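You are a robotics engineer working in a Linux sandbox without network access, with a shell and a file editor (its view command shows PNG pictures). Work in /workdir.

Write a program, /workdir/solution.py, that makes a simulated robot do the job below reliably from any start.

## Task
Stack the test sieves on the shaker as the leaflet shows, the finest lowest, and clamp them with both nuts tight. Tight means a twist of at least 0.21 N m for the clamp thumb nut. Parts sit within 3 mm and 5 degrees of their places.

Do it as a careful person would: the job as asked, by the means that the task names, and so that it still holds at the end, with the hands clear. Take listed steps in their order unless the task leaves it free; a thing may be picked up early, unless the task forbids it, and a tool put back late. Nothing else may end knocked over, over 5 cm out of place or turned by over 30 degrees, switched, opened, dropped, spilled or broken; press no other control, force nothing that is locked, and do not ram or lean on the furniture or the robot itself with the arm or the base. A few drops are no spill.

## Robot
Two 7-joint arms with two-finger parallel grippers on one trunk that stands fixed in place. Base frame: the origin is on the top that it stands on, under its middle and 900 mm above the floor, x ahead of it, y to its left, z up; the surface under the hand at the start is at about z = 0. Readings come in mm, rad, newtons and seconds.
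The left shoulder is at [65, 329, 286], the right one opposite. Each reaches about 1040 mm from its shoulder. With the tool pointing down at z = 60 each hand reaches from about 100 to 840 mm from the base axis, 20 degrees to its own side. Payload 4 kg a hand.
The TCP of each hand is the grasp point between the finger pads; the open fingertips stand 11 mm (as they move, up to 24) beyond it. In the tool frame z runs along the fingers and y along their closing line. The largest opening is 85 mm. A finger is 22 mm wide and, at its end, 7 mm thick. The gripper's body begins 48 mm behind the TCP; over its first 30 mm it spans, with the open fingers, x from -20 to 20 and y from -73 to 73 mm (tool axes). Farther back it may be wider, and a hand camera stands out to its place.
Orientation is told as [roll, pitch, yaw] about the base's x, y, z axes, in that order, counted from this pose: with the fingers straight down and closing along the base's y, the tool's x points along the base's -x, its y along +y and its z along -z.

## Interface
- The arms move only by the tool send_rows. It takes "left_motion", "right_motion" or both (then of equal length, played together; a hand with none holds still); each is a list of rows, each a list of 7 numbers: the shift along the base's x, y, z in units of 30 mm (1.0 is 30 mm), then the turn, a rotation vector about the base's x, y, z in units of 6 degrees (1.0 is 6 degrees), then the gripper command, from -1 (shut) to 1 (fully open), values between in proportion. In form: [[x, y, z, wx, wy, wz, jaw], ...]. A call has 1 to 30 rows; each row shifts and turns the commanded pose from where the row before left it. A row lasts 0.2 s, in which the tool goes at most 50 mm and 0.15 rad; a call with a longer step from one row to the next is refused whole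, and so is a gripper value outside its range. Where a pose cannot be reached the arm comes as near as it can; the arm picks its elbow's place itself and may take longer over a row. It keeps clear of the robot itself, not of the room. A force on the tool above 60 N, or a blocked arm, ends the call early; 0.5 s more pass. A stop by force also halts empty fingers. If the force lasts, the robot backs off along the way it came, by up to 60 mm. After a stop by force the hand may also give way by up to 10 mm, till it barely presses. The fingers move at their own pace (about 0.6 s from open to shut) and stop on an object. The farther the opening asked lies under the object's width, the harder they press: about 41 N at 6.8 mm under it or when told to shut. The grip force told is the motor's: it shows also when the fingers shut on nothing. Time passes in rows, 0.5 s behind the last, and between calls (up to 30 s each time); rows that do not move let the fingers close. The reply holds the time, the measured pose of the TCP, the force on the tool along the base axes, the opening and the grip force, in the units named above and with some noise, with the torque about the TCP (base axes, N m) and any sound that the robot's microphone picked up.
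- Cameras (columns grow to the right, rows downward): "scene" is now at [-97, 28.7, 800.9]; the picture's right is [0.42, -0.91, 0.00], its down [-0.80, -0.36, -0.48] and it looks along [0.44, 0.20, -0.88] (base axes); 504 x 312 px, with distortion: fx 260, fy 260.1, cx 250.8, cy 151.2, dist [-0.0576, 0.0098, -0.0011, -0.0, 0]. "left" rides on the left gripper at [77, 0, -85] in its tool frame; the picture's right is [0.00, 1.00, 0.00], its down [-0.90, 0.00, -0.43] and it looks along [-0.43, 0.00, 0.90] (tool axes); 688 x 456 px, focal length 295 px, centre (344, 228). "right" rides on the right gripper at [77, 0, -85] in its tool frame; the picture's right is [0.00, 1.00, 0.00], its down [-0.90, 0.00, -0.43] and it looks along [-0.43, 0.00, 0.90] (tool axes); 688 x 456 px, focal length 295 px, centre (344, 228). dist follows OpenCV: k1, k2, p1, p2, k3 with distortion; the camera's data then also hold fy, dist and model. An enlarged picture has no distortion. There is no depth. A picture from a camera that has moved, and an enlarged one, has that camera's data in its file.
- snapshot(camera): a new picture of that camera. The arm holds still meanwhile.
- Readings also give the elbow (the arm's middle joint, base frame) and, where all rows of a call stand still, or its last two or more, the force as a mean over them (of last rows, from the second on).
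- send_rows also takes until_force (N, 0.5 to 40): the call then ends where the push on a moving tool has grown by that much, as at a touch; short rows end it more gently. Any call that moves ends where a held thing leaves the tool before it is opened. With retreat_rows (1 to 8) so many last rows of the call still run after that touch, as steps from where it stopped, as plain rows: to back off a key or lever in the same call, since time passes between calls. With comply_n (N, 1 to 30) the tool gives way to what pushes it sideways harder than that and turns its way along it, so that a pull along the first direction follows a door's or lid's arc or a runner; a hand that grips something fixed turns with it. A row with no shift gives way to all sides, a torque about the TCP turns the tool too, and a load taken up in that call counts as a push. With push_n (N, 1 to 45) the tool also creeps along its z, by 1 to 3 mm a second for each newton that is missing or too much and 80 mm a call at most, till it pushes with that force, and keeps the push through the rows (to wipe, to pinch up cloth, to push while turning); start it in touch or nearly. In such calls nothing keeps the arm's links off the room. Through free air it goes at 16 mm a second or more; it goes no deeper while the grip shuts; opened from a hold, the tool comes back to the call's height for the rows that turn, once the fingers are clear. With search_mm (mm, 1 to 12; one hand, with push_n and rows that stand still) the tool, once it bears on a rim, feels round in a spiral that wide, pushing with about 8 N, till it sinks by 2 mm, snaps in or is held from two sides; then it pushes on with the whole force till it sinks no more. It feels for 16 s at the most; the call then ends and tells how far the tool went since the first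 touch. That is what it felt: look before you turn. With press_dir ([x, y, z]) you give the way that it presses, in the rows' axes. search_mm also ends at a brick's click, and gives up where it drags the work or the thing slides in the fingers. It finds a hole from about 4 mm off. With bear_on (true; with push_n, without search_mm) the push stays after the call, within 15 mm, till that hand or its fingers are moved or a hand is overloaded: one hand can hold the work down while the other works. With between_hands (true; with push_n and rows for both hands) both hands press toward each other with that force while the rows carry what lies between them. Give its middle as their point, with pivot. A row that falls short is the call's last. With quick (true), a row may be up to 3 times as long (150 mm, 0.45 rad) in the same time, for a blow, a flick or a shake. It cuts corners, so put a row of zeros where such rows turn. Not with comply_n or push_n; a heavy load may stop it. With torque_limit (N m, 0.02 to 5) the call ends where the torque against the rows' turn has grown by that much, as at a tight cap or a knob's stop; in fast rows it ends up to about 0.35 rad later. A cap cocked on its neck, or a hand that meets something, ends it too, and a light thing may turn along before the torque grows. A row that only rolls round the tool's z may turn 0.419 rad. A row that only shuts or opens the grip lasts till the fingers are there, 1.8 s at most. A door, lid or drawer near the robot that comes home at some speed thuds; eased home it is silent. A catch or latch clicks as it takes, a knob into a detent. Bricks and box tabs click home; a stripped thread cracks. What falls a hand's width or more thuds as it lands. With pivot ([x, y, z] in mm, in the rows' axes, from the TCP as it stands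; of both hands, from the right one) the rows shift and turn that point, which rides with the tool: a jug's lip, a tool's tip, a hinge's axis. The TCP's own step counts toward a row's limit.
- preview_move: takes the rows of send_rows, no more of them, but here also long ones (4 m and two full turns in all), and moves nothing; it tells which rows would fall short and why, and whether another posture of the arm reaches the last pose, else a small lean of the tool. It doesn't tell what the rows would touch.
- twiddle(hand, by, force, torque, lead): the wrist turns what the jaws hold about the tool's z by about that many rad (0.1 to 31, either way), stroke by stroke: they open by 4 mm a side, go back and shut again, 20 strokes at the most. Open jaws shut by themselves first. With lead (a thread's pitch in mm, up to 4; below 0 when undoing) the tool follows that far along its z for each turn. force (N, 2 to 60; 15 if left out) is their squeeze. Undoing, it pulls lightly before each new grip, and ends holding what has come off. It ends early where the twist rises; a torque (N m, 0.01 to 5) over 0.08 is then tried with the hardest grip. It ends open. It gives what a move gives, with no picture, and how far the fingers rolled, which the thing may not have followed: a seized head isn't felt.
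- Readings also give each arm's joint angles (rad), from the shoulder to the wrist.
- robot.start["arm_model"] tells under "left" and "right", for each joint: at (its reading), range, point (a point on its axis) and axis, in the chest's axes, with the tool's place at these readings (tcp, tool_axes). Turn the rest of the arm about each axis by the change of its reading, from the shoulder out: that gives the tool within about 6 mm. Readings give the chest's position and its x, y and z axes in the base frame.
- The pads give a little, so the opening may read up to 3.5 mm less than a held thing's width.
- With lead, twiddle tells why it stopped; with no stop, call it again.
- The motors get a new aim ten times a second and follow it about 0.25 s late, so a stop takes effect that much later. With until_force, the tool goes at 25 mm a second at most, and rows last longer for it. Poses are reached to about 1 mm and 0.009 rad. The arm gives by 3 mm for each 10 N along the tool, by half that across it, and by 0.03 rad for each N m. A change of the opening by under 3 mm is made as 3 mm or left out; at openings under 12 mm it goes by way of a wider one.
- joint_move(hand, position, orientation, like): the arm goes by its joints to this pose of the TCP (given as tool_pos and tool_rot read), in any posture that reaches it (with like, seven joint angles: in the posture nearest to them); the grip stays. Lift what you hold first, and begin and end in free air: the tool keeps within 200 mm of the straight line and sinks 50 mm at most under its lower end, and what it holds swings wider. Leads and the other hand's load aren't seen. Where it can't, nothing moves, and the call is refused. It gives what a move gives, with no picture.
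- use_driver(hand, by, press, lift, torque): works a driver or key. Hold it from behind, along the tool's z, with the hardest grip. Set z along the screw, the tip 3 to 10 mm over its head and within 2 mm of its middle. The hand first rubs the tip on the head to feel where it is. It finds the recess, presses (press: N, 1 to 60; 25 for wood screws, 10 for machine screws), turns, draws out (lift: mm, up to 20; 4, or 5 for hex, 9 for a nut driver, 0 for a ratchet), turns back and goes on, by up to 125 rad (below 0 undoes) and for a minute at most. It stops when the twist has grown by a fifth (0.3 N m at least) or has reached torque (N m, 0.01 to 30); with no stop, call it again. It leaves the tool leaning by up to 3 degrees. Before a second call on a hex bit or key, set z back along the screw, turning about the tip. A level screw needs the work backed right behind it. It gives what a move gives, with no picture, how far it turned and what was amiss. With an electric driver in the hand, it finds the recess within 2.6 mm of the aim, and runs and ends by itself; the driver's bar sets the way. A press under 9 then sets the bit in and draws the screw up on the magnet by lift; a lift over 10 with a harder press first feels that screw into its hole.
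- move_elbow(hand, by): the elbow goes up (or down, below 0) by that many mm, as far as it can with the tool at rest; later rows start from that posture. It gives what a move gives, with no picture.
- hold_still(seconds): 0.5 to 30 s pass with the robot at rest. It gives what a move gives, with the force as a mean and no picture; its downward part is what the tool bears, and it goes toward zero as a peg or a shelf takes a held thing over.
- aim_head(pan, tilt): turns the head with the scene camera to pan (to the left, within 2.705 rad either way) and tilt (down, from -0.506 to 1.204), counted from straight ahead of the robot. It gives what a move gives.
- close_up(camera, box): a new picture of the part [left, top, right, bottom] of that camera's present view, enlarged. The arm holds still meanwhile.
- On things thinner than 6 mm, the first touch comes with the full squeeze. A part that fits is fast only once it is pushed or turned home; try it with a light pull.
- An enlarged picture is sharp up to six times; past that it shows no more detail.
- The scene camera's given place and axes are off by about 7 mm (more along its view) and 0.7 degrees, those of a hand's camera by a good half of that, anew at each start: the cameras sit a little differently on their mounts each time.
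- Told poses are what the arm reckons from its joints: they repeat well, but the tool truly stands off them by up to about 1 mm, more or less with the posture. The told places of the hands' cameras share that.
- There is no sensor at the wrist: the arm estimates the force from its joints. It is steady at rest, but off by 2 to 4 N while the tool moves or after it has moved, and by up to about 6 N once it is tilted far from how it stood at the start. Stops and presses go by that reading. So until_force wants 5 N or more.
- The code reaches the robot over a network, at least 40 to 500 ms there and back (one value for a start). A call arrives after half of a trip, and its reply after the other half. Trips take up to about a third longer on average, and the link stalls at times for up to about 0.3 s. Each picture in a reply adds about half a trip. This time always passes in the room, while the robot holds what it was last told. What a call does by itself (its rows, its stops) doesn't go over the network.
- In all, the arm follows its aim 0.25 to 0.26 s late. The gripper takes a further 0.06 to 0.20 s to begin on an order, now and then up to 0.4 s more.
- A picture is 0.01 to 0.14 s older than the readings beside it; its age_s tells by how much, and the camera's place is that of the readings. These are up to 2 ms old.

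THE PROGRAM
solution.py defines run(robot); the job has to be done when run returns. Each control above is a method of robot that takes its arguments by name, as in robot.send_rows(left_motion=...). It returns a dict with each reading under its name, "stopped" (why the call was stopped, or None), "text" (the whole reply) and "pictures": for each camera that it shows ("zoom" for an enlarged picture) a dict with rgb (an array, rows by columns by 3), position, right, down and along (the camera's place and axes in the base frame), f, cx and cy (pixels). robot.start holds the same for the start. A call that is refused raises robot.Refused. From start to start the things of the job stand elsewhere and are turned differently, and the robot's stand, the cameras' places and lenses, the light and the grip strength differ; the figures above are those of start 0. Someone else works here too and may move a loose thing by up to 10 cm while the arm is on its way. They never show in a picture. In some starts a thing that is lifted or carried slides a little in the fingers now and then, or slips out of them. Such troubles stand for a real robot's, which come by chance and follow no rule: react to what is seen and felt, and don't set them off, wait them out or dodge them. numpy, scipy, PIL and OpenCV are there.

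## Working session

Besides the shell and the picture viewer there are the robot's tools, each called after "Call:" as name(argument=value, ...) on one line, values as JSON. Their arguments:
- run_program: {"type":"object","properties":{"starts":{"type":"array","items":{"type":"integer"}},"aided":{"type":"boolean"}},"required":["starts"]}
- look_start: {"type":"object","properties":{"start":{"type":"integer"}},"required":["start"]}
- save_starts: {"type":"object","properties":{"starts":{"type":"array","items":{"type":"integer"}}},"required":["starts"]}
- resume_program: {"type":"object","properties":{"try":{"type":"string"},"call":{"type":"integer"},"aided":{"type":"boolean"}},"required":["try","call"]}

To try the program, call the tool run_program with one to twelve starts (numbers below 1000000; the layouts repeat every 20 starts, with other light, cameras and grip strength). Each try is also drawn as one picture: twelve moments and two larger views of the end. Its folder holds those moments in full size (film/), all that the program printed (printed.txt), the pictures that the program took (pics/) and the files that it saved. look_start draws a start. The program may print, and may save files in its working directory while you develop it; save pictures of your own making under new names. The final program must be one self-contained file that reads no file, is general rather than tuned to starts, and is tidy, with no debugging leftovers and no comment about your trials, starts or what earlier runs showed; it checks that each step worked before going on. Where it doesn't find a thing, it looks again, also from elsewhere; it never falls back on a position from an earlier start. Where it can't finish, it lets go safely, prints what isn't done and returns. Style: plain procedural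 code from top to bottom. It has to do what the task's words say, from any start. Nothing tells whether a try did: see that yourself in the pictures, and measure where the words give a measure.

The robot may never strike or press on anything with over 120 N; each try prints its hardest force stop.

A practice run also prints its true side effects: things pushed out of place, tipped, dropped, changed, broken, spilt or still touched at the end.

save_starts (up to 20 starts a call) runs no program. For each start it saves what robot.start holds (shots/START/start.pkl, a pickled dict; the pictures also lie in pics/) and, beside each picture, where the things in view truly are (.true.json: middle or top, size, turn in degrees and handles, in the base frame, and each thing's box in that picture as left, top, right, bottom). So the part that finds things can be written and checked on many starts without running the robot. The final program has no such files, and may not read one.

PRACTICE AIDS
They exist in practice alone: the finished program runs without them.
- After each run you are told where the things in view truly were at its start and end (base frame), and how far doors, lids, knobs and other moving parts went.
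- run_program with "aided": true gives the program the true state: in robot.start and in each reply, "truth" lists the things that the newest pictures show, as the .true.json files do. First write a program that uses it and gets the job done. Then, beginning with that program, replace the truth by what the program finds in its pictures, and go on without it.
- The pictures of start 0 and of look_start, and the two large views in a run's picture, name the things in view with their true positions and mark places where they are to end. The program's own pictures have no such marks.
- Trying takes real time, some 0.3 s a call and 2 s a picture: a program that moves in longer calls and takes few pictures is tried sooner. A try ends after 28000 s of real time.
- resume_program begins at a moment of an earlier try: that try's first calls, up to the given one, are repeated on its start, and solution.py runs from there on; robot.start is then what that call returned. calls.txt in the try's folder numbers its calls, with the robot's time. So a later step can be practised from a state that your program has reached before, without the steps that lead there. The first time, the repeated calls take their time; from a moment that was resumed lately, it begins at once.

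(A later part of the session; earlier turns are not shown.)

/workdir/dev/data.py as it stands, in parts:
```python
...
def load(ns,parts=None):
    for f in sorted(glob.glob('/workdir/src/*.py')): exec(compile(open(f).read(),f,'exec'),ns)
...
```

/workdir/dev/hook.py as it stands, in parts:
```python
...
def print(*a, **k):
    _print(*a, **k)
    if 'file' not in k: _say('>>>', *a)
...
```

```bash
cd /workdir; for s in 61 66; do echo == $s; cut -c1-230 runs/016_start$s/log.txt | grep -E "tips|measure_seat|lower_into|sight_seated|>>>|twiddle|send_rows|sound" | cut -c1-210; done
```

```text
== 61
   181 c92 measure_seat pan #3 q 0.41 at [352.  -18.   45.6] tilt 0.0 err [2. 2.]
   190 c98 lower_into pan True above [-0.8 -0.8 -0.6] F [-2.1 -1.1  4.8]
   192 c101 sight_seated pan #6 q 0.63 at [351.3 -18.7  58. ] tilt 0.6 err [ 1.3  1.3 -1. ] true tilt 0
   239       tips q 0.40 err [-0.5 -0.5]
   239 c133 measure_seat 200 um sieve #10 q 0.40 at [349.8 -19.4  59.2] tilt 0.0 err [-0.2  0.6]
   248 c139 lower_into 200 um sieve True above [-0.1  0.9 -0.1] F [-0.3 -0.1  1.5]
   250 c142 sight_seated 200 um sieve #13 q 0.75 at [349.3 -19.4  78. ] tilt 0.6 err [-0.7  0.6 -1. ] true tilt 0
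   308       tips q 0.49 err [0.7 1.2]
   308 c174 measure_seat 400 um sieve #17 q 0.65 at [351.2 -18.2  78.9] tilt 0.0 err [1.2 1.8]
   318 c180 lower_into 400 um sieve True above [ 0.6 -0.1 -0.6] F [-1.1  0.9  1.9]
   320 c183 sight_seated 400 um sieve #20 q 0.70 at [351.3 -18.3  97.8] tilt 0.2 err [ 0.3  0.7 -1.2] true tilt 0
   419       tips q 0.42 err [0.5 0.5]
   419 c250 measure_seat 600 um sieve #27 q 0.66 at [351.6 -17.8  98.8] tilt 0.0 err [1.6 2.2]
   428 c256 lower_into 600 um sieve True above [ 0.2  0.5 -0.7] F [-0.3 -0.2  1.9]
   431 c259 sight_seated 600 um sieve #30 q 0.71 at [351.5 -18.  118. ] tilt 0.3 err [ 0.5 -0.  -1. ] true tilt 0
   491       tips q 0.45 err [-0.8 -0.8]
   491 c295 measure_seat 800 um sieve #34 q 0.64 at [350.4 -18.7 119. ] tilt 0.0 err [0.4 1.3]
   502 c301 lower_into 800 um sieve True above [-0.5  1.5 -0.3] F [ 1.2 -0.1 -0.1]
   504 c304 sight_seated 800 um sieve #37 q 0.75 at [350.5 -18.7 138.9] tilt 0.1 err [-0.5 -0.7 -0.1] true tilt 0
   543       tips q 0.44 err [-0.8 -0.8]
   543 c329 measure_seat 1000 um sieve #41 q 0.68 at [350.3 -18.  139.1] tilt 0.0 err [0.3 2. ]
   553 c335 lower_into 1000 um sieve True above [-0.2  0.6  0.1] F [-0.1  0.2  0.2]
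   555 c338 sight_seated 1000 um sieve #44 q 0.71 at [350.5 -18.8 159. ] tilt 0.0 err [-0.5 -0.8 -0. ] true tilt 0
   589       tips q 0.43 err [-0.7 -0.7]
   589 c364 measure_seat 1200 um sieve #48 q 0.68 at [350.4 -18.3 159. ] tilt 0.0 err [0.4 1.7]
   598 c370 lower_into 1200 um sieve True above [-0.1  0.4 -0.6] F [0.9 0.5 0.4]
   601 c373 sight_seated 1200 um sieve #51 q 0.72 at [350.1 -19.6 179. ] tilt 0.3 err [-0.9 -0.6 -0. ] true tilt 0
   648       tips q 0.43 err [0.2 1.1]
   648 c405 measure_seat lid #55 q 0.66 at [351.6 -17.8 178.9] tilt 0.0 err [1.6 2.2]
   656 c411 lower_into lid True above [-0.3  0.3 -1.8] F [-2.6 -1.3  3.4]
   659 c414 sight_seated lid #58 q 0.77 at [351.3 -17.5 196.2] tilt 0.5 err [ 1.3  0.5 -1.8] true tilt 0
   702       tips q 0.56 err [-0.7 -1.1]
   702 c447 measure_seat bar #62 q 0.56 at [349.3 -21.1 234.6] tilt 0.0 err [-0.7 -1.1]
   715 c454 lower_into bar True above [-0.1  0.7 -1.2] F [-0.3  2.4  4.4]
   718 c457 sight_seated bar #65 q 0.66 at [349.3 -19.7 215.7] tilt 0.1 err [-0.7  1.3 -0.3] true tilt 0
   765 c482 measure_seat first nut #69 q 0.85 at [348.8  37.8 235. ] tilt 0.0 err [-1.2 -0.2]
   772 c488 lower_into first nut True above [ 2.3  1.1 -1.5] F [ 1.   0.4 -0.7]
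   775    twiddle  [349.2, 37.8, 253.9] [0.0, 0.4, 0.3] [-0.12, 0.04, 0.03] {'fingers rolled': 16.406, 'strokes': 6}
   848    twiddle  [348.9, 38.0, 250.7] [-0.2, 0.9, -1.2] [-0.39, 0.02, 0.21] {'fingers rolled': 13.614, 'strokes': 5}
   908    twiddle the twist at the wrist rose to the torque asked for [348.9, 38.1, 249.5] [1.0, 0.9, -0.5] [-0.32, 0.17, 0.07] {'fingers rolled': 7.854, 'strokes': 5}
   960 c497 sight_seated first nut #72 q 0.59 at [348.6  37.5 228.9] tilt 0.6 err [-1.4 -0.5  0.9] true tilt 0
  1002 c518 measure_seat second nut #76 q 0.93 at [349.2 -77.7 235. ] tilt 0.0 err [-0.8  0.3]
  1010 c524 lower_into second nut True above [-1.7 -0.1 -0.8] F [0.4 0.8 1.3]
  1012    twiddle  [349.4, -78.7, 253.7] [0.4, 0.5, -0.3] [-0.22, -0.01, -0.02] {'fingers rolled': 16.581, 'strokes': 6}
  1076    twiddle  [349.3, -78.3, 250.7] [-0.4, -0.1, -0.7] [-0.09, -0.17, 0.21] {'fingers rolled': 15.533, 'strokes': 6}
  1148    twiddle the twist at the wrist rose to the torque asked for [349.6, -78.2, 249.2] [0.6, 0.6, -0.3] [-0.35, -0.05, 0.02] {'fingers rolled': 5.62, 'strokes': 4}
  1189 c533 sight_seated second nut #79 q 0.56 at [349.  -77.9 227.6] tilt 1.7 err [-1.   0.1 -0.4] true tilt 0
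  1196    twiddle the twist at the wrist rose to the torque asked for [350.5, 38.0, 250.3] [0.8, 0.7, -0.4] [-0.23, -0.16, 0.02] {'fingers rolled': 0.209, 'strokes': 2}
  1216    twiddle the twist at the wrist rose to the torque asked for [348.3, -78.1, 248.9] [-0.3, 0.6, -1.3] [-0.32, -0.28, 0.26] {'fingers rolled': 0.017, 'strokes': 2}
  1239 >>> The sieves are stacked and both nuts are tight.
== 66
   190 c92 measure_seat pan #3 q 0.36 at [300.3 -20.3  45.1] tilt 0.0 err [ 0.3 -0.3]
   200 c98 lower_into pan True above [-0.3  0.5  0.3] F [-1.   1.1 -1.1]
   202 c101 sight_seated pan #6 q 0.59 at [300.1 -20.1  59.3] tilt 0.2 err [-0.9 -0.1  0.3] true tilt 0
   244 >>> Trouble: the 200 um sieve slipped out of the fingers
   466       tips q 0.52 err [ 0.4 -0.6]
   466 c240 measure_seat 200 um sieve #15 q 0.39 at [301.  -20.5  59.2] tilt 0.0 err [ 1.  -0.5]
   476 c246 lower_into 200 um sieve True above [0.4 0.7 0.2] F [-0.2  0.7  0.6]
   479 c249 sight_seated 200 um sieve #18 q 0.73 at [301.  -20.1  79. ] tilt 0.2 err [ 1.  -0.1 -0. ] true tilt 0
   518       tips q 0.50 err [-0.2  0. ]
   518 c274 measure_seat 400 um sieve #22 q 0.62 at [300.3 -20.3  78.9] tilt 0.0 err [ 0.3 -0.3]
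   529 c280 lower_into 400 um sieve True above [0.4 0.5 0.1] F [ 0.8  0.1 -0.2]
   531 c283 sight_seated 400 um sieve #25 q 0.71 at [300.7 -20.   98.9] tilt 0.1 err [-0.3 -0.  -0.1] true tilt 0
   635       tips q 0.48 err [0.2 0.1]
   635 c342 measure_seat 600 um sieve #32 q 0.65 at [301.2 -20.3  98.9] tilt 0.0 err [ 1.2 -0.3]
   645 c348 lower_into 600 um sieve True above [-0.2  0.2 -1.2] F [0.5 3.1 1.7]
   647 c351 sight_seated 600 um sieve #35 q 0.77 at [300.9 -20.8 118.6] tilt 0.1 err [-0.1 -0.8 -0.4] true tilt 0
   682       tips q 0.48 err [ 0.3 -0.1]
   682 c376 measure_seat 800 um sieve #39 q 0.63 at [301.2 -20.9 118.9] tilt 0.0 err [ 1.2 -0.9]
   692 c382 lower_into 800 um sieve True above [-0.1  0.3 -0.5] F [1.2 3.  0.7]
   694 c385 sight_seated 800 um sieve #42 q 0.76 at [301.2 -21.1 138.7] tilt 0.1 err [ 0.2 -0.1 -0.3] true tilt 0
   735       tips q 0.46 err [ 0.3 -1.2]
   735 c411 measure_seat 1000 um sieve #46 q 0.70 at [301.1 -21.5 139. ] tilt 0.0 err [ 1.1 -1.5]
   746 c417 lower_into 1000 um sieve True above [ 0.4  0.  -0.9] F [0.  1.4 2.4]
   748 c420 sight_seated 1000 um sieve #49 q 0.67 at [301.2 -22.3 158.7] tilt 0.6 err [ 0.2 -1.3 -0.3] true tilt 0
   792       tips q 0.47 err [ 0.3 -0.9]
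   792 c447 measure_seat 1200 um sieve #53 q 0.68 at [301.3 -21.8 159. ] tilt 0.0 err [ 1.3 -1.8]
   802 c453 lower_into 1200 um sieve True above [-0.3  0.9 -1.1] F [-1.9  1.9 -1.3]
   804 c456 sight_seated 1200 um sieve #56 q 0.74 at [300.7 -21.5 178.6] tilt 0.2 err [ 0.7 -0.5 -0.4] true tilt 0
   860       tips q 0.48 err [-0.2 -0.1]
   860 c491 measure_seat lid #60 q 0.69 at [300.2 -21.4 179.1] tilt 0.0 err [ 0.2 -1.4]
   870 c497 lower_into lid True above [ 0.7  0.9 -0.7] F [-0.4 -1.5  2.1]
   872 c500 sight_seated lid #63 q 0.65 at [300.6 -20.5 197.1] tilt 0.4 err [-0.4 -0.5 -0.9] true tilt 0
   919       tips q 0.59 err [ 0.3 -0.6]
   919 c532 measure_seat bar #67 q 0.59 at [300.3 -20.6 234.3] tilt 0.0 err [ 0.3 -0.6]
   931 c539 lower_into bar True above [ 0.1  1.4 -1. ] F [-0.8  0.2  5. ]
   934 c542 sight_seated bar #70 q 0.70 at [300.7 -20.1 215.1] tilt 0.5 err [ 0.7 -1.1 -0.9] true tilt 0
   990 c576 measure_seat first nut #74 q 0.95 at [300.8 -78.4 235. ] tilt 0.0 err [ 0.8 -0.4]
   998 c582 lower_into first nut True above [-0.8  0.5  0.2] F [-0.2  1.   1.1]
  1001    twiddle  [300.2, -78.4, 251.6] [-1.1, 0.1, 0.4] [-0.14, -0.02, 0.01] {'fingers rolled': 13.963, 'strokes': 5}
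  1062    twiddle  [300.3, -78.2, 250.5] [0.8, -0.5, 1.2] [-0.1, 0.2, -0.11] {'fingers rolled': 15.708, 'strokes': 6}
  1134    twiddle the twist at the wrist rose to the torque asked for [300.3, -77.9, 249.1] [0.3, -0.6, 1.4] [0.04, 0.25, -0.07] {'fingers rolled': 7.854, 'strokes': 5}
  1187 c591 sight_seated first nut #77 q 0.66 at [300.7 -78.  228.2] tilt 0.2 err [0.7 0.  0.2] true tilt 0
  1299 c656 measure_seat second nut #84 q 0.97 at [300.5  37.5 235. ] tilt 0.0 err [ 0.5 -0.5]
  1307 c662 lower_into second nut True above [-0.3  0.7  0.2] F [-0.8  0.8  0.8]
  1310    twiddle  [300.6, 38.0, 252.7] [1.4, -1.0, -0.2] [-0.02, 0.21, -0.16] {'fingers rolled': 15.359, 'strokes': 6}
  1378    twiddle  [300.1, 37.6, 251.4] [-0.2, -0.2, 1.1] [0.01, 0.11, 0.02] {'fingers rolled': 12.566, 'strokes': 5}
  1442    twiddle the twist at the wrist rose to the torque asked for [300.3, 37.9, 248.7] [1.0, -1.2, 0.4] [0.16, 0.28, -0.12] {'fingers rolled': 10.088, 'strokes': 6}
  1510 c671 sight_seated second nut #87 q 0.67 at [301.3  38.3 228.8] tilt 0.8 err [1.3 0.3 0.8] true tilt 0
  1524    twiddle the twist at the wrist rose to the torque asked for [300.6, -78.3, 248.9] [0.0, 0.0, -0.3] [-0.01, 0.15, -0.06] {'fingers rolled': 0.017, 'strokes': 2}
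  1554    twiddle the twist at the wrist rose to the torque asked for [300.4, 37.8, 249.5] [-0.8, -0.9, 0.3] [0.08, -0.1, -0.13] {'fingers rolled': 0.0, 'strokes': 2}
  1580 >>> The sieves are stacked and both nuts are tight.
```

View /workdir/runs/016_start66/film.png

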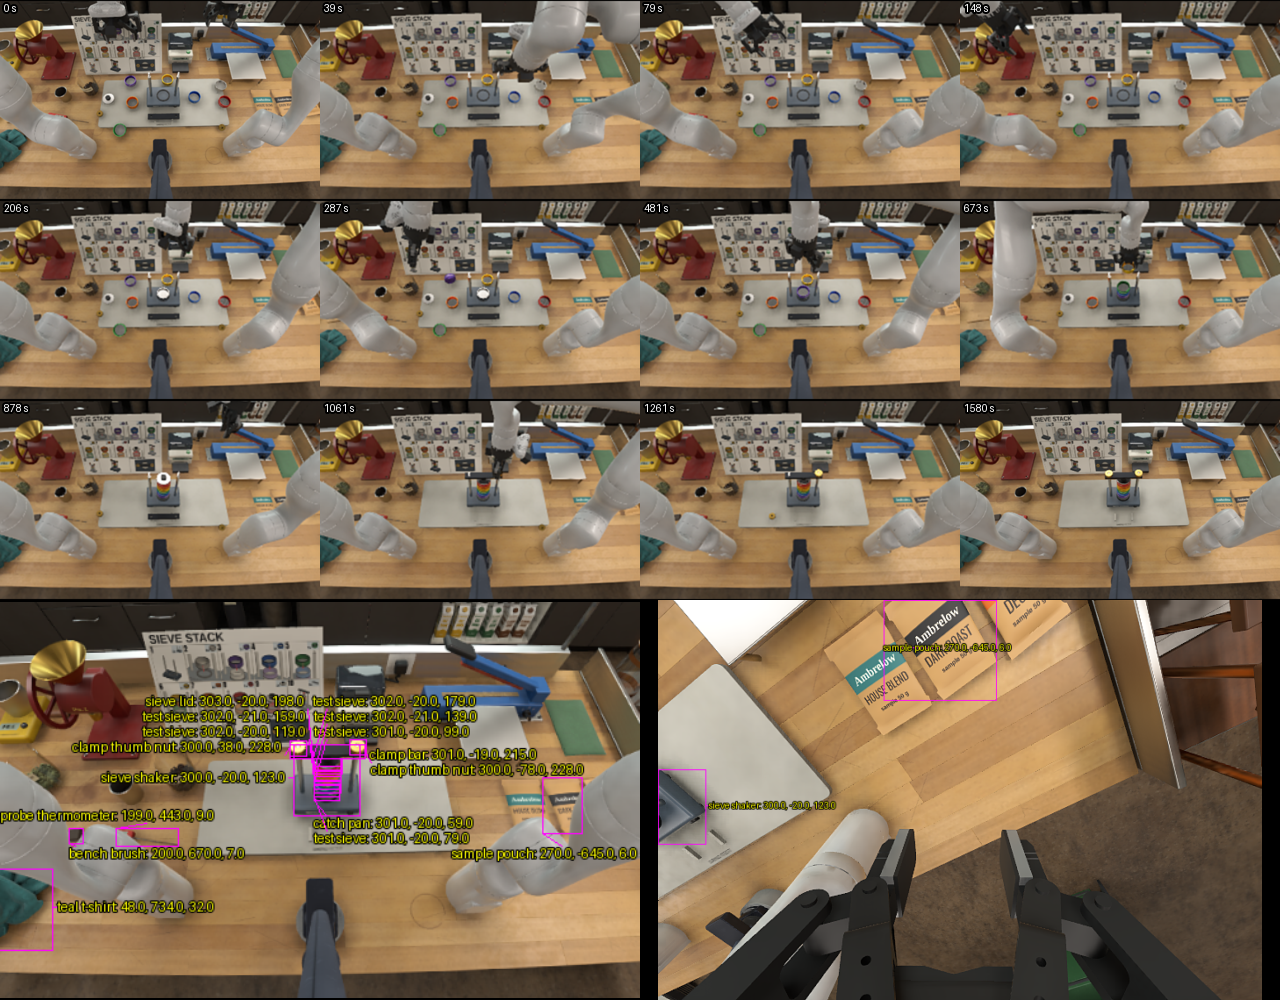

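```bash
cd /workdir && cat > dev/trace.py <<'E'
import pickle,sys,numpy as np
for d in sys.argv[1:]:
    R=pickle.load(open(d+'/rec.pkl','rb'))['rec']; print(d); last=None
    for i,r in enumerate(R):
        if r['name'] not in ('lid','bar','first nut','second nut') or not r['views']: continue
        T=r['views'][-1]['truth']; sh=[x for x in T if x['name']=='sieve shaker']
        if not sh: continue
        c=np.array(sh[0]['centre'][:2])
        row=' '.join('%s%d:%d,%d'%(x['name'].split()[-1][0],x['centre'][2],*(np.array(x['centre'][:2])-c)) for x in sorted(T,key=lambda x:x['centre'][2]) if np.linalg.norm(np.array(x['centre'][:2])-c)<10 and x['name']!='sieve shaker' and x['centre'][2]<225)
        if row!=last: print(' ',i,r['fn'][-6:],r['name'],row)
        last=row
E
python3 dev/trace.py runs/016_start66 runs/016_start61 runs/016_start60 runs/016_start63 | cut -c1-150; grep -B6 -A3 "slipped" runs/016_start66/log.txt | cut -c1-250
```

```text
runs/016_start66
  57 nspect lid p59:1,0 s79:0,0 s99:1,0 s119:1,0 s139:1,-1 s159:1,-1 s179:0,-1
  62 e_held lid p59:1,0 s79:0,0 s99:1,0 s119:1,0 s139:1,-1 s159:1,-1 s179:0,-1 l224:0,0
  63 seated lid p59:1,0 s79:0,0 s99:1,0 s119:1,0 s139:1,-1 s159:1,-1 s179:1,0 l198:1,0
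  70 seated bar p59:1,0 s79:0,0 s99:1,0 s119:1,0 s139:1,-1 s159:1,-1 s179:1,0 l198:1,0 b216:0,1
  77 seated first nut p59:1,0 s79:1,0 s99:1,0 s119:1,0 s139:2,-1 s159:2,-1 s179:2,0 l198:2,0 b216:1,1
  87 seated second nut p59:1,0 s79:1,0 s99:1,0 s119:2,0 s139:2,-1 s159:2,-1 s179:2,0 l198:3,0 b215:1,1
runs/016_start61
  52 nspect lid p59:0,0 s79:0,1 s99:1,1 s119:1,2 s139:1,2 s159:1,2 s179:1,1
  57 e_held lid p59:0,0 s79:0,1 s99:1,1 s119:1,2 s139:1,2 s159:1,2 s179:1,1 l224:1,1
  58 seated lid p59:0,0 s79:0,1 s99:1,1 s119:1,2 s139:1,2 s159:1,2 s179:1,1 l198:0,2
  65 seated bar p59:0,0 s79:0,1 s99:1,1 s119:1,2 s139:1,2 s159:1,2 s179:1,1 l198:0,2 b216:0,-1
  72 seated first nut p59:0,1 s79:0,1 s99:1,1 s119:1,2 s139:1,2 s159:1,2 s179:1,2 l198:1,2 b216:1,0
  79 seated second nut p59:0,1 s79:0,1 s99:1,1 s119:1,2 s139:1,2 s159:1,2 s179:1,2 l198:1,2 b215:1,0
runs/016_start60
  50 nspect lid p59:0,0 s79:-1,0 s99:0,0 s119:0,0 s139:0,0 s159:0,1 s179:0,0
  55 e_held lid p59:0,0 s79:-1,0 s99:0,0 s119:0,0 s139:0,0 s159:0,1 s179:0,0 l224:0,0
  56 seated lid p59:0,0 s79:-1,0 s99:0,0 s119:0,0 s139:0,0 s159:0,1 s179:0,1 l198:1,1
  63 seated bar p59:0,0 s79:-1,0 s99:0,0 s119:0,0 s139:0,0 s159:0,1 s179:0,1 l198:1,1 b216:0,1
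  70 e_held first nut p59:0,0 s79:-1,0 s99:0,0 s119:0,0 s139:0,0 s159:0,0 s179:0,1 l198:1,1 b216:0,1
  71 seated first nut p59:0,0 s79:-1,0 s99:0,0 s119:0,0 s139:1,0 s159:0,0 s179:1,0 l198:1,0 b216:1,1
  81 seated second nut p59:0,0 s79:-1,0 s99:0,0 s119:0,0 s139:0,0 s159:0,0 s179:1,0 l198:1,0 b215:1,1
runs/016_start63
  49 nspect lid p59:1,0 s79:1,0 s99:1,-1 s119:1,0 s139:0,0 s159:1,-1 s179:0,-1
  55 seated lid p59:1,0 s79:1,0 s99:1,-1 s119:1,0 s139:0,0 s159:1,-1 s179:0,-1 l198:0,-1
  62 seated bar p59:1,0 s79:1,0 s99:1,-1 s119:1,0 s139:0,0 s159:1,-1 s179:0,-1 l198:0,-1 b216:1,0
  72 seated first nut p59:1,0 s79:1,0 s99:1,-1 s119:1,0 s139:0,-1 s159:1,-1 s179:0,-1 l198:0,-1 b216:1,0
  79 seated second nut p59:1,0 s79:1,0 s99:1,0 s119:1,0 s139:0,0 s159:0,-1 s179:0,-1 l198:0,-1 b215:1,0
   202 c101 sight_seated pan #6 q 0.59 at [300.1 -20.1  59.3] tilt 0.2 err [-0.9 -0.1  0.3] true tilt 0
   206 c104 plan_grasp 200 um sieve left slant 11 lean 10
   232 c119 inspect 200 um sieve #7 q 0.76 at [397.1 146.2  25. ] tilt 0.0 err [ 0.1 -0.8  0. ] true tilt 0
   232 c119 plan_grasp 200 um sieve left slant 10 lean 10
   244    stopped stopped in row 1 (left hand): the held thing left the tool; the commanded pose is now the measured one
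   244 c127 pick 200 um sieve #8 q 0.72 at [396.9 146.4  24.4] tilt 0.3 err [ -5.1  -0.6 -16.6] true tilt 90
   244 >>> Trouble: the 200 um sieve slipped out of the fingers
   351 c189 survey  200  [402. 146.  42.] 90 | 400  [ 298. -175.   25.] 1 | 600  [140. 180.  17.] 13 | 800  [401. -45.  26.] 3 | 1000 [273. 129.  27.] 1 | 1200 [ 270. -320.   26.] 3 | bar [200. -21.  23.] 1 | lid [301. 252.  25.] 2 | firs [220. 284. 
   351 c189 plan_grasp 200 um sieve right slant 15 lean 100
   402 c197 inspect 200 um sieve #9 q 0.46 at [401.4 146.3  41. ] tilt 89.1 err [-0.6 -0.7 -0. ] true tilt 90
```

```bash
cd /workdir && sed -n 580,590p runs/016_start66/calls.txt
cat > solution.py <<'E'
import numpy as np, cv2
def run(robot):
    h='right'; st={'r':robot.start}
    def log(tag,r):
        if 'right_tool_pos' in r: st['r']=r
        T=robot.snapshot(camera='scene')['truth']
        c=np.array([300,-20])
        row=' '.join('%s%d:%d,%d'%(x['name'].split()[-1][0],x['centre'][2],*(np.array(x['centre'][:2])-c)) for x in sorted(T,key=lambda x:x['centre'][2]) if np.linalg.norm(np.array(x['centre'][:2])-c)<10 and x['name']!='sieve shaker' and x['centre'][2]>130)
        nut=[(x['centre'][2],x['yaw']) for x in T if 'nut' in x['name'] and x['centre'][2]>200]
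        print(tag,'|',r.get('stopped'),r.get('fingers rolled'),r.get('sound'),'z',r[h+'_tool_pos'][2],'open',r[h+'_opening'],'tz',r[h+'_torque'][2],'|',row,[x['yaw'] for x in T if x['name'] in('clamp bar','sieve shaker')],nut,flush=True)
    def centre(z):
        p=np.array(st['r'][h+'_tool_pos']); d=(np.array([300.5,-78.2,z])-p)/30/3
        st['r']=robot.send_rows(right_motion=[[*d,0,0,0,44/42.5-1]]*3)
    log('open',robot.send_rows(right_motion=[[0,0,0,0,0,0,44/42.5-1]]))
    centre(256)
    for i in range(4):
        r=robot.twiddle(hand=h,by=30,lead=1.25); log('down',r)
        if r['stopped']: break
    for tq in (0.08,0.12,0.16,0.2,0.24,0.28,0.33):
        centre(250); log('tq%.2f'%tq,robot.twiddle(hand=h,by=6,lead=1.25,torque=tq))
    for i in range(2): log('wait',robot.hold_still(seconds=30))
    for i in range(5):
        r=robot.twiddle(hand=h,by=-30,lead=-1.25,torque=0.6); log('undo',r)
        if r['stopped']: break
    log('open',robot.send_rows(right_motion=[[0,0,0,0,0,0,44/42.5-1]]))
    centre(256)
    for i in range(4):
        r=robot.twiddle(hand=h,by=30,lead=1.25,torque=0.3); log('down',r)
        if r['stopped']: break
    for tq in (0.4,0.5,0.65,0.8):
        centre(250); log('tq%.2f'%tq,robot.twiddle(hand=h,by=3,lead=1.25,torque=tq))
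E
```

```text
580 992.9 s close_up
581 994.7 s send_rows
582 998.4 s send_rows
583 999.4 s send_rows
584 1000.8 s send_rows
585 1060.7 s twiddle
586 1061.5 s send_rows
587 1133.5 s twiddle
588 1134.4 s send_rows
589 1185.6 s twiddle
590 1187.0 s send_rows
```

Call:
resume_program(try="016_start66", call=582, aided=true)

```text
start 66: the program ran to its end; ended at 1834 s after 61 calls; force stops 0; side effects: none; picture: runs/017_start66/film.png
truly, at the start (base frame, mm): sieve shaker middle [300.0, -20.0, 123.0], turned -90.0 degrees; catch pan middle [360.0, -316.0, 25.0], turned -99.0 degrees; test sieve middle [397.0, 147.0, 25.0], turned 49.0 degrees; test sieve middle [298.0, -174.0, 25.0], turned -70.0 degrees; test sieve middle [139.0, 181.0, 20.0], turned 82.0 degrees; test sieve middle [400.0, -45.0, 25.0], turned 81.0 degrees; test sieve middle [273.0, 130.0, 25.0], turned -10.0 degrees; test sieve middle [270.0, -320.0, 25.0], turned -28.0 degrees; sieve lid middle [301.0, 253.0, 24.0], turned 53.0 degrees; clamp bar middle [200.0, -20.0, 25.0], turned -90.0 degrees; clamp thumb nut middle [220.0, 285.0, 20.0], turned -56.0 degrees; clamp thumb nut middle [146.0, -289.0, 13.0], turned 138.0 degrees; print key middle [543.0, -160.0, 79.0], slid to -0.0 (shut 0.0, open 3.0); sealer jaw middle [590.0, -451.0, 160.0], turned to -24.0 degrees (shut -24.0, open 0.0); label printer cover middle [611.0, -120.0, 91.0], turned to -0.0 degrees (shut 0.0, open 95.0); label printer middle [560.0, -120.0, 51.0], turned -90.0 degrees
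truly, at the end (base frame, mm): sieve shaker middle [300.0, -20.0, 123.0], turned -90.0 degrees; catch pan middle [301.0, -20.0, 59.0], turned -117.0 degrees; test sieve middle [301.0, -20.0, 79.0], turned -47.0 degrees; test sieve middle [301.0, -20.0, 99.0], turned 120.0 degrees; test sieve middle [301.0, -21.0, 119.0], turned -99.0 degrees; test sieve middle [301.0, -21.0, 139.0], turned 132.0 degrees; test sieve middle [302.0, -22.0, 159.0], turned 166.0 degrees; test sieve middle [302.0, -21.0, 179.0], turned -137.0 degrees; sieve lid middle [302.0, -21.0, 198.0], turned 168.0 degrees; clamp bar middle [301.0, -19.0, 216.0], turned -90.0 degrees; clamp thumb nut middle [300.0, -78.0, 228.0], turned 58.0 degrees; clamp thumb nut middle [144.0, -290.0, 10.0], turned 145.0 degrees; sieve board middle [285.0, -20.0, 10.0], turned -90.0 degrees; print key middle [543.0, -160.0, 79.0], slid to -0.0 (shut 0.0, open 3.0); label printer cover middle [611.0, -120.0, 91.0], turned to -0.0 degrees (shut 0.0, open 95.0); label printer middle [560.0, -120.0, 51.0], turned -90.0 degrees
truly, parts that move: print key slides from 0 (shut) to 3 (open) mm: -0 at the start, -0 to -0 on the way, -0 at the end; sealer jaw turns from -24 (shut) to 0 (open) degrees: -24 at the start, -24 to -24 on the way, -24 at the end; label printer cover turns from 0 (shut) to 95 (open) degrees: -0 at the start, -0 to -0 on the way, -0 at the end; grinder crank turns from 0 (shut) to 360 (open) degrees: -0 at the start, -0 to -0 on the way, -0 at the end
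for 0.0 None z 250.3 open 44.4 tz -0.14 | s139:1,-1 s159:1,-1 s179:1,0 l198:1,0 b216:1,1 [-90.0, -90.0] [(228.0, -56.0)]
tq0.24 | the twist at the wrist rose to the torque asked for 0.0 None z 250.2 open 44.4 tz -0.03 | s139:1,-1 s159:1,-1 s179:1,0 l198:1,0 b216:1,1 [-90.0, -90.0] [(228.0, -56.0)]
tq0.28 | the twist at the wrist rose to the torque asked for 0.017 None z 250.2 open 44.4 tz 0.0 | s139:1,-1 s159:1,-1 s179:1,0 l198:1,0 b216:1,1 [-90.0, -90.0] [(228.0, -56.0)]
tq0.33 | the twist at the wrist rose to the torque asked for 0.0 None z 250.2 open 44.4 tz -0.17 | s139:1,-1 s159:1,-1 s179:1,0 l198:1,0 b216:1,1 [-90.0, -90.0] [(228.0, -57.0)]
wait | None None None z 250.2 open 44.4 tz -0.2 | s139:1,-1 s159:1,-1 s179:1,0 l198:1,0 b216:1,1 [-90.0, -90.0] [(228.0, -57.0)]
wait | None None None z 250.2 open 44.4 tz -0.2 | s139:1,-1 s159:1,-1 s179:1,0 l198:1,0 b216:1,1 [-90.0, -90.0] [(228.0, -57.0)]
undo | None -15.01 None z 252.6 open 44.4 tz -0.17 | s139:1,-1 s159:1,-1 s179:1,-1 l198:1,0 b216:1,1 [-90.0, -90.0] [(231.0, 80.0)]
undo | None -12.566 None z 255.8 open 44.4 tz -0.08 | s139:1,-1 s159:1,-1 s179:1,-1 l198:1,0 b216:0,1 [-90.0, -90.0] [(233.0, 81.0)]
undo | it has come off its thread and is still held -12.566 None z 262.3 open 29.2 tz -0.14 | s139:1,-1 s159:1,-1 s179:1,-1 l198:1,0 b216:0,1 [-90.0, -90.0] [(240.0, 80.0)]
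open | None None None z 262.3 open 44.4 tz -0.14 | s139:1,-1 s159:1,-1 s179:1,-1 l198:1,0 b216:0,1 [-90.0, -90.0] [(235.0, 81.0)]
down | None 17.977 None z 253.2 open 44.4 tz 0.1 | s139:1,-1 s159:1,-1 s179:1,-1 l198:1,0 b216:0,1 [-90.0, -90.0] [(232.0, 131.0)]
down | None 13.788 None z 249.7 open 44.4 tz -0.17 | s139:1,-1 s159:1,-1 s179:1,-1 l198:2,0 b216:1,1 [-90.0, -90.0] [(229.0, 62.0)]
down | the twist at the wrist rose to the torque asked for 5.62 None z 248.7 open 44.4 tz -0.02 | s139:1,-1 s159:1,-1 s179:1,-1 l198:1,0 b216:1,1 [-90.0, -90.0] [(228.0, 67.0)]
tq0.40 | the twist at the wrist rose to the torque asked for 0.017 None z 249.5 open 44.4 tz -0.07 | s139:1,-1 s159:1,-1 s179:1,-1 l198:1,0 b216:1,1 [-90.0, -90.0] [(228.0, 64.0)]
tq0.50 | None 3.002 None z 249.7 open 43.5 tz -0.1 | s139:1,-1 s159:1,-1 s179:1,-1 l198:1,0 b216:1,1 [-90.0, -90.0] [(228.0, 62.0)]
tq0.65 | None 3.002 None z 249.8 open 44.9 tz 0.05 | s139:1,-1 s159:1,-2 s179:1,-1 l198:1,-1 b216:1,1 [-90.0, -90.0] [(228.0, 59.0)]
tq0.80 | None 3.002 None z 250.3 open 45.2 tz -0.05 | s139:1,-1 s159:2,-2 s179:2,-1 l198:2,-1 b216:1,1 [-90.0, -90.0] [(228.0, 58.0)]
```

```bash
cd /workdir; head -8 runs/017_start66/printed.txt | cut -c1-220
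```

```text
open | None None None z 256.7 open 44.9 tz 0.12 | s139:1,-1 s159:1,-1 s179:1,0 l198:1,0 b216:0,1 [-90.0, -90.0] [(235.0, -38.0)]
down | None 13.963 None z 253.3 open 44.4 tz -0.04 | s139:1,-1 s159:1,-1 s179:1,0 l198:2,0 b216:1,1 [-90.0, -90.0] [(233.0, -122.0)]
down | None 15.708 None z 249.4 open 44.4 tz -0.09 | s139:1,-1 s159:1,-1 s179:1,0 l198:2,0 b216:1,1 [-90.0, -90.0] [(230.0, 55.0)]
down | it turns too hard, or the strokes slip, at about 0.67 N m 7.854 None z 248.7 open 44.4 tz -0.06 | s139:1,-1 s159:1,-1 s179:1,0 l198:1,0 b216:1,1 [-90.0, -90.0] [(228.0, -56.0)]
tq0.08 | the twist at the wrist rose to the torque asked for 0.0 None z 249.4 open 44.4 tz -0.07 | s139:1,-1 s159:1,-1 s179:1,0 l198:1,0 b216:1,1 [-90.0, -90.0] [(228.0, -56.0)]
tq0.12 | the twist at the wrist rose to the torque asked for 0.0 None z 250.3 open 44.4 tz -0.07 | s139:1,-1 s159:1,-1 s179:1,0 l198:1,0 b216:1,1 [-90.0, -90.0] [(228.0, -56.0)]
tq0.16 | the twist at the wrist rose to the torque asked for 0.0 None z 250.3 open 44.4 tz -0.03 | s139:1,-1 s159:1,-1 s179:1,0 l198:1,0 b216:1,1 [-90.0, -90.0] [(228.0, -56.0)]
tq0.20 | the twist at the wrist rose to the torque asked for 0.0 None z 250.3 open 44.4 tz -0.14 | s139:1,-1 s159:1,-1 s179:1,0 l198:1,0 b216:1,1 [-90.0, -90.0] [(228.0, -56.0)]
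```

```bash
cd /workdir && ls start0 start0/pics; python3 -c "
import cv2
a=cv2.imread('start0/pics/000_scene.png');print(a.shape)
cv2.imwrite('/tmp/m.png',cv2.resize(a,None,fx=2.2,fy=2.2,interpolation=cv2.INTER_CUBIC))"; python3 -c "
import json;d=json.load(open('shots/0/pics/000_scene.true.json'));print([k for k in d], set(k for x in d['things'] for k in x))"
```

```text
start0:
pics

start0/pics:
000_left.json
000_left.png
000_right.json
000_right.png
000_scene.json
000_scene.png
(312, 504, 3)
['time_s', 'things'] {'box', 'shut_open', 'moves', 'foot_top_z', 'size', 'yaw', 'name', 'now', 'tilt', 'handles', 'axis', 'centre'}
```

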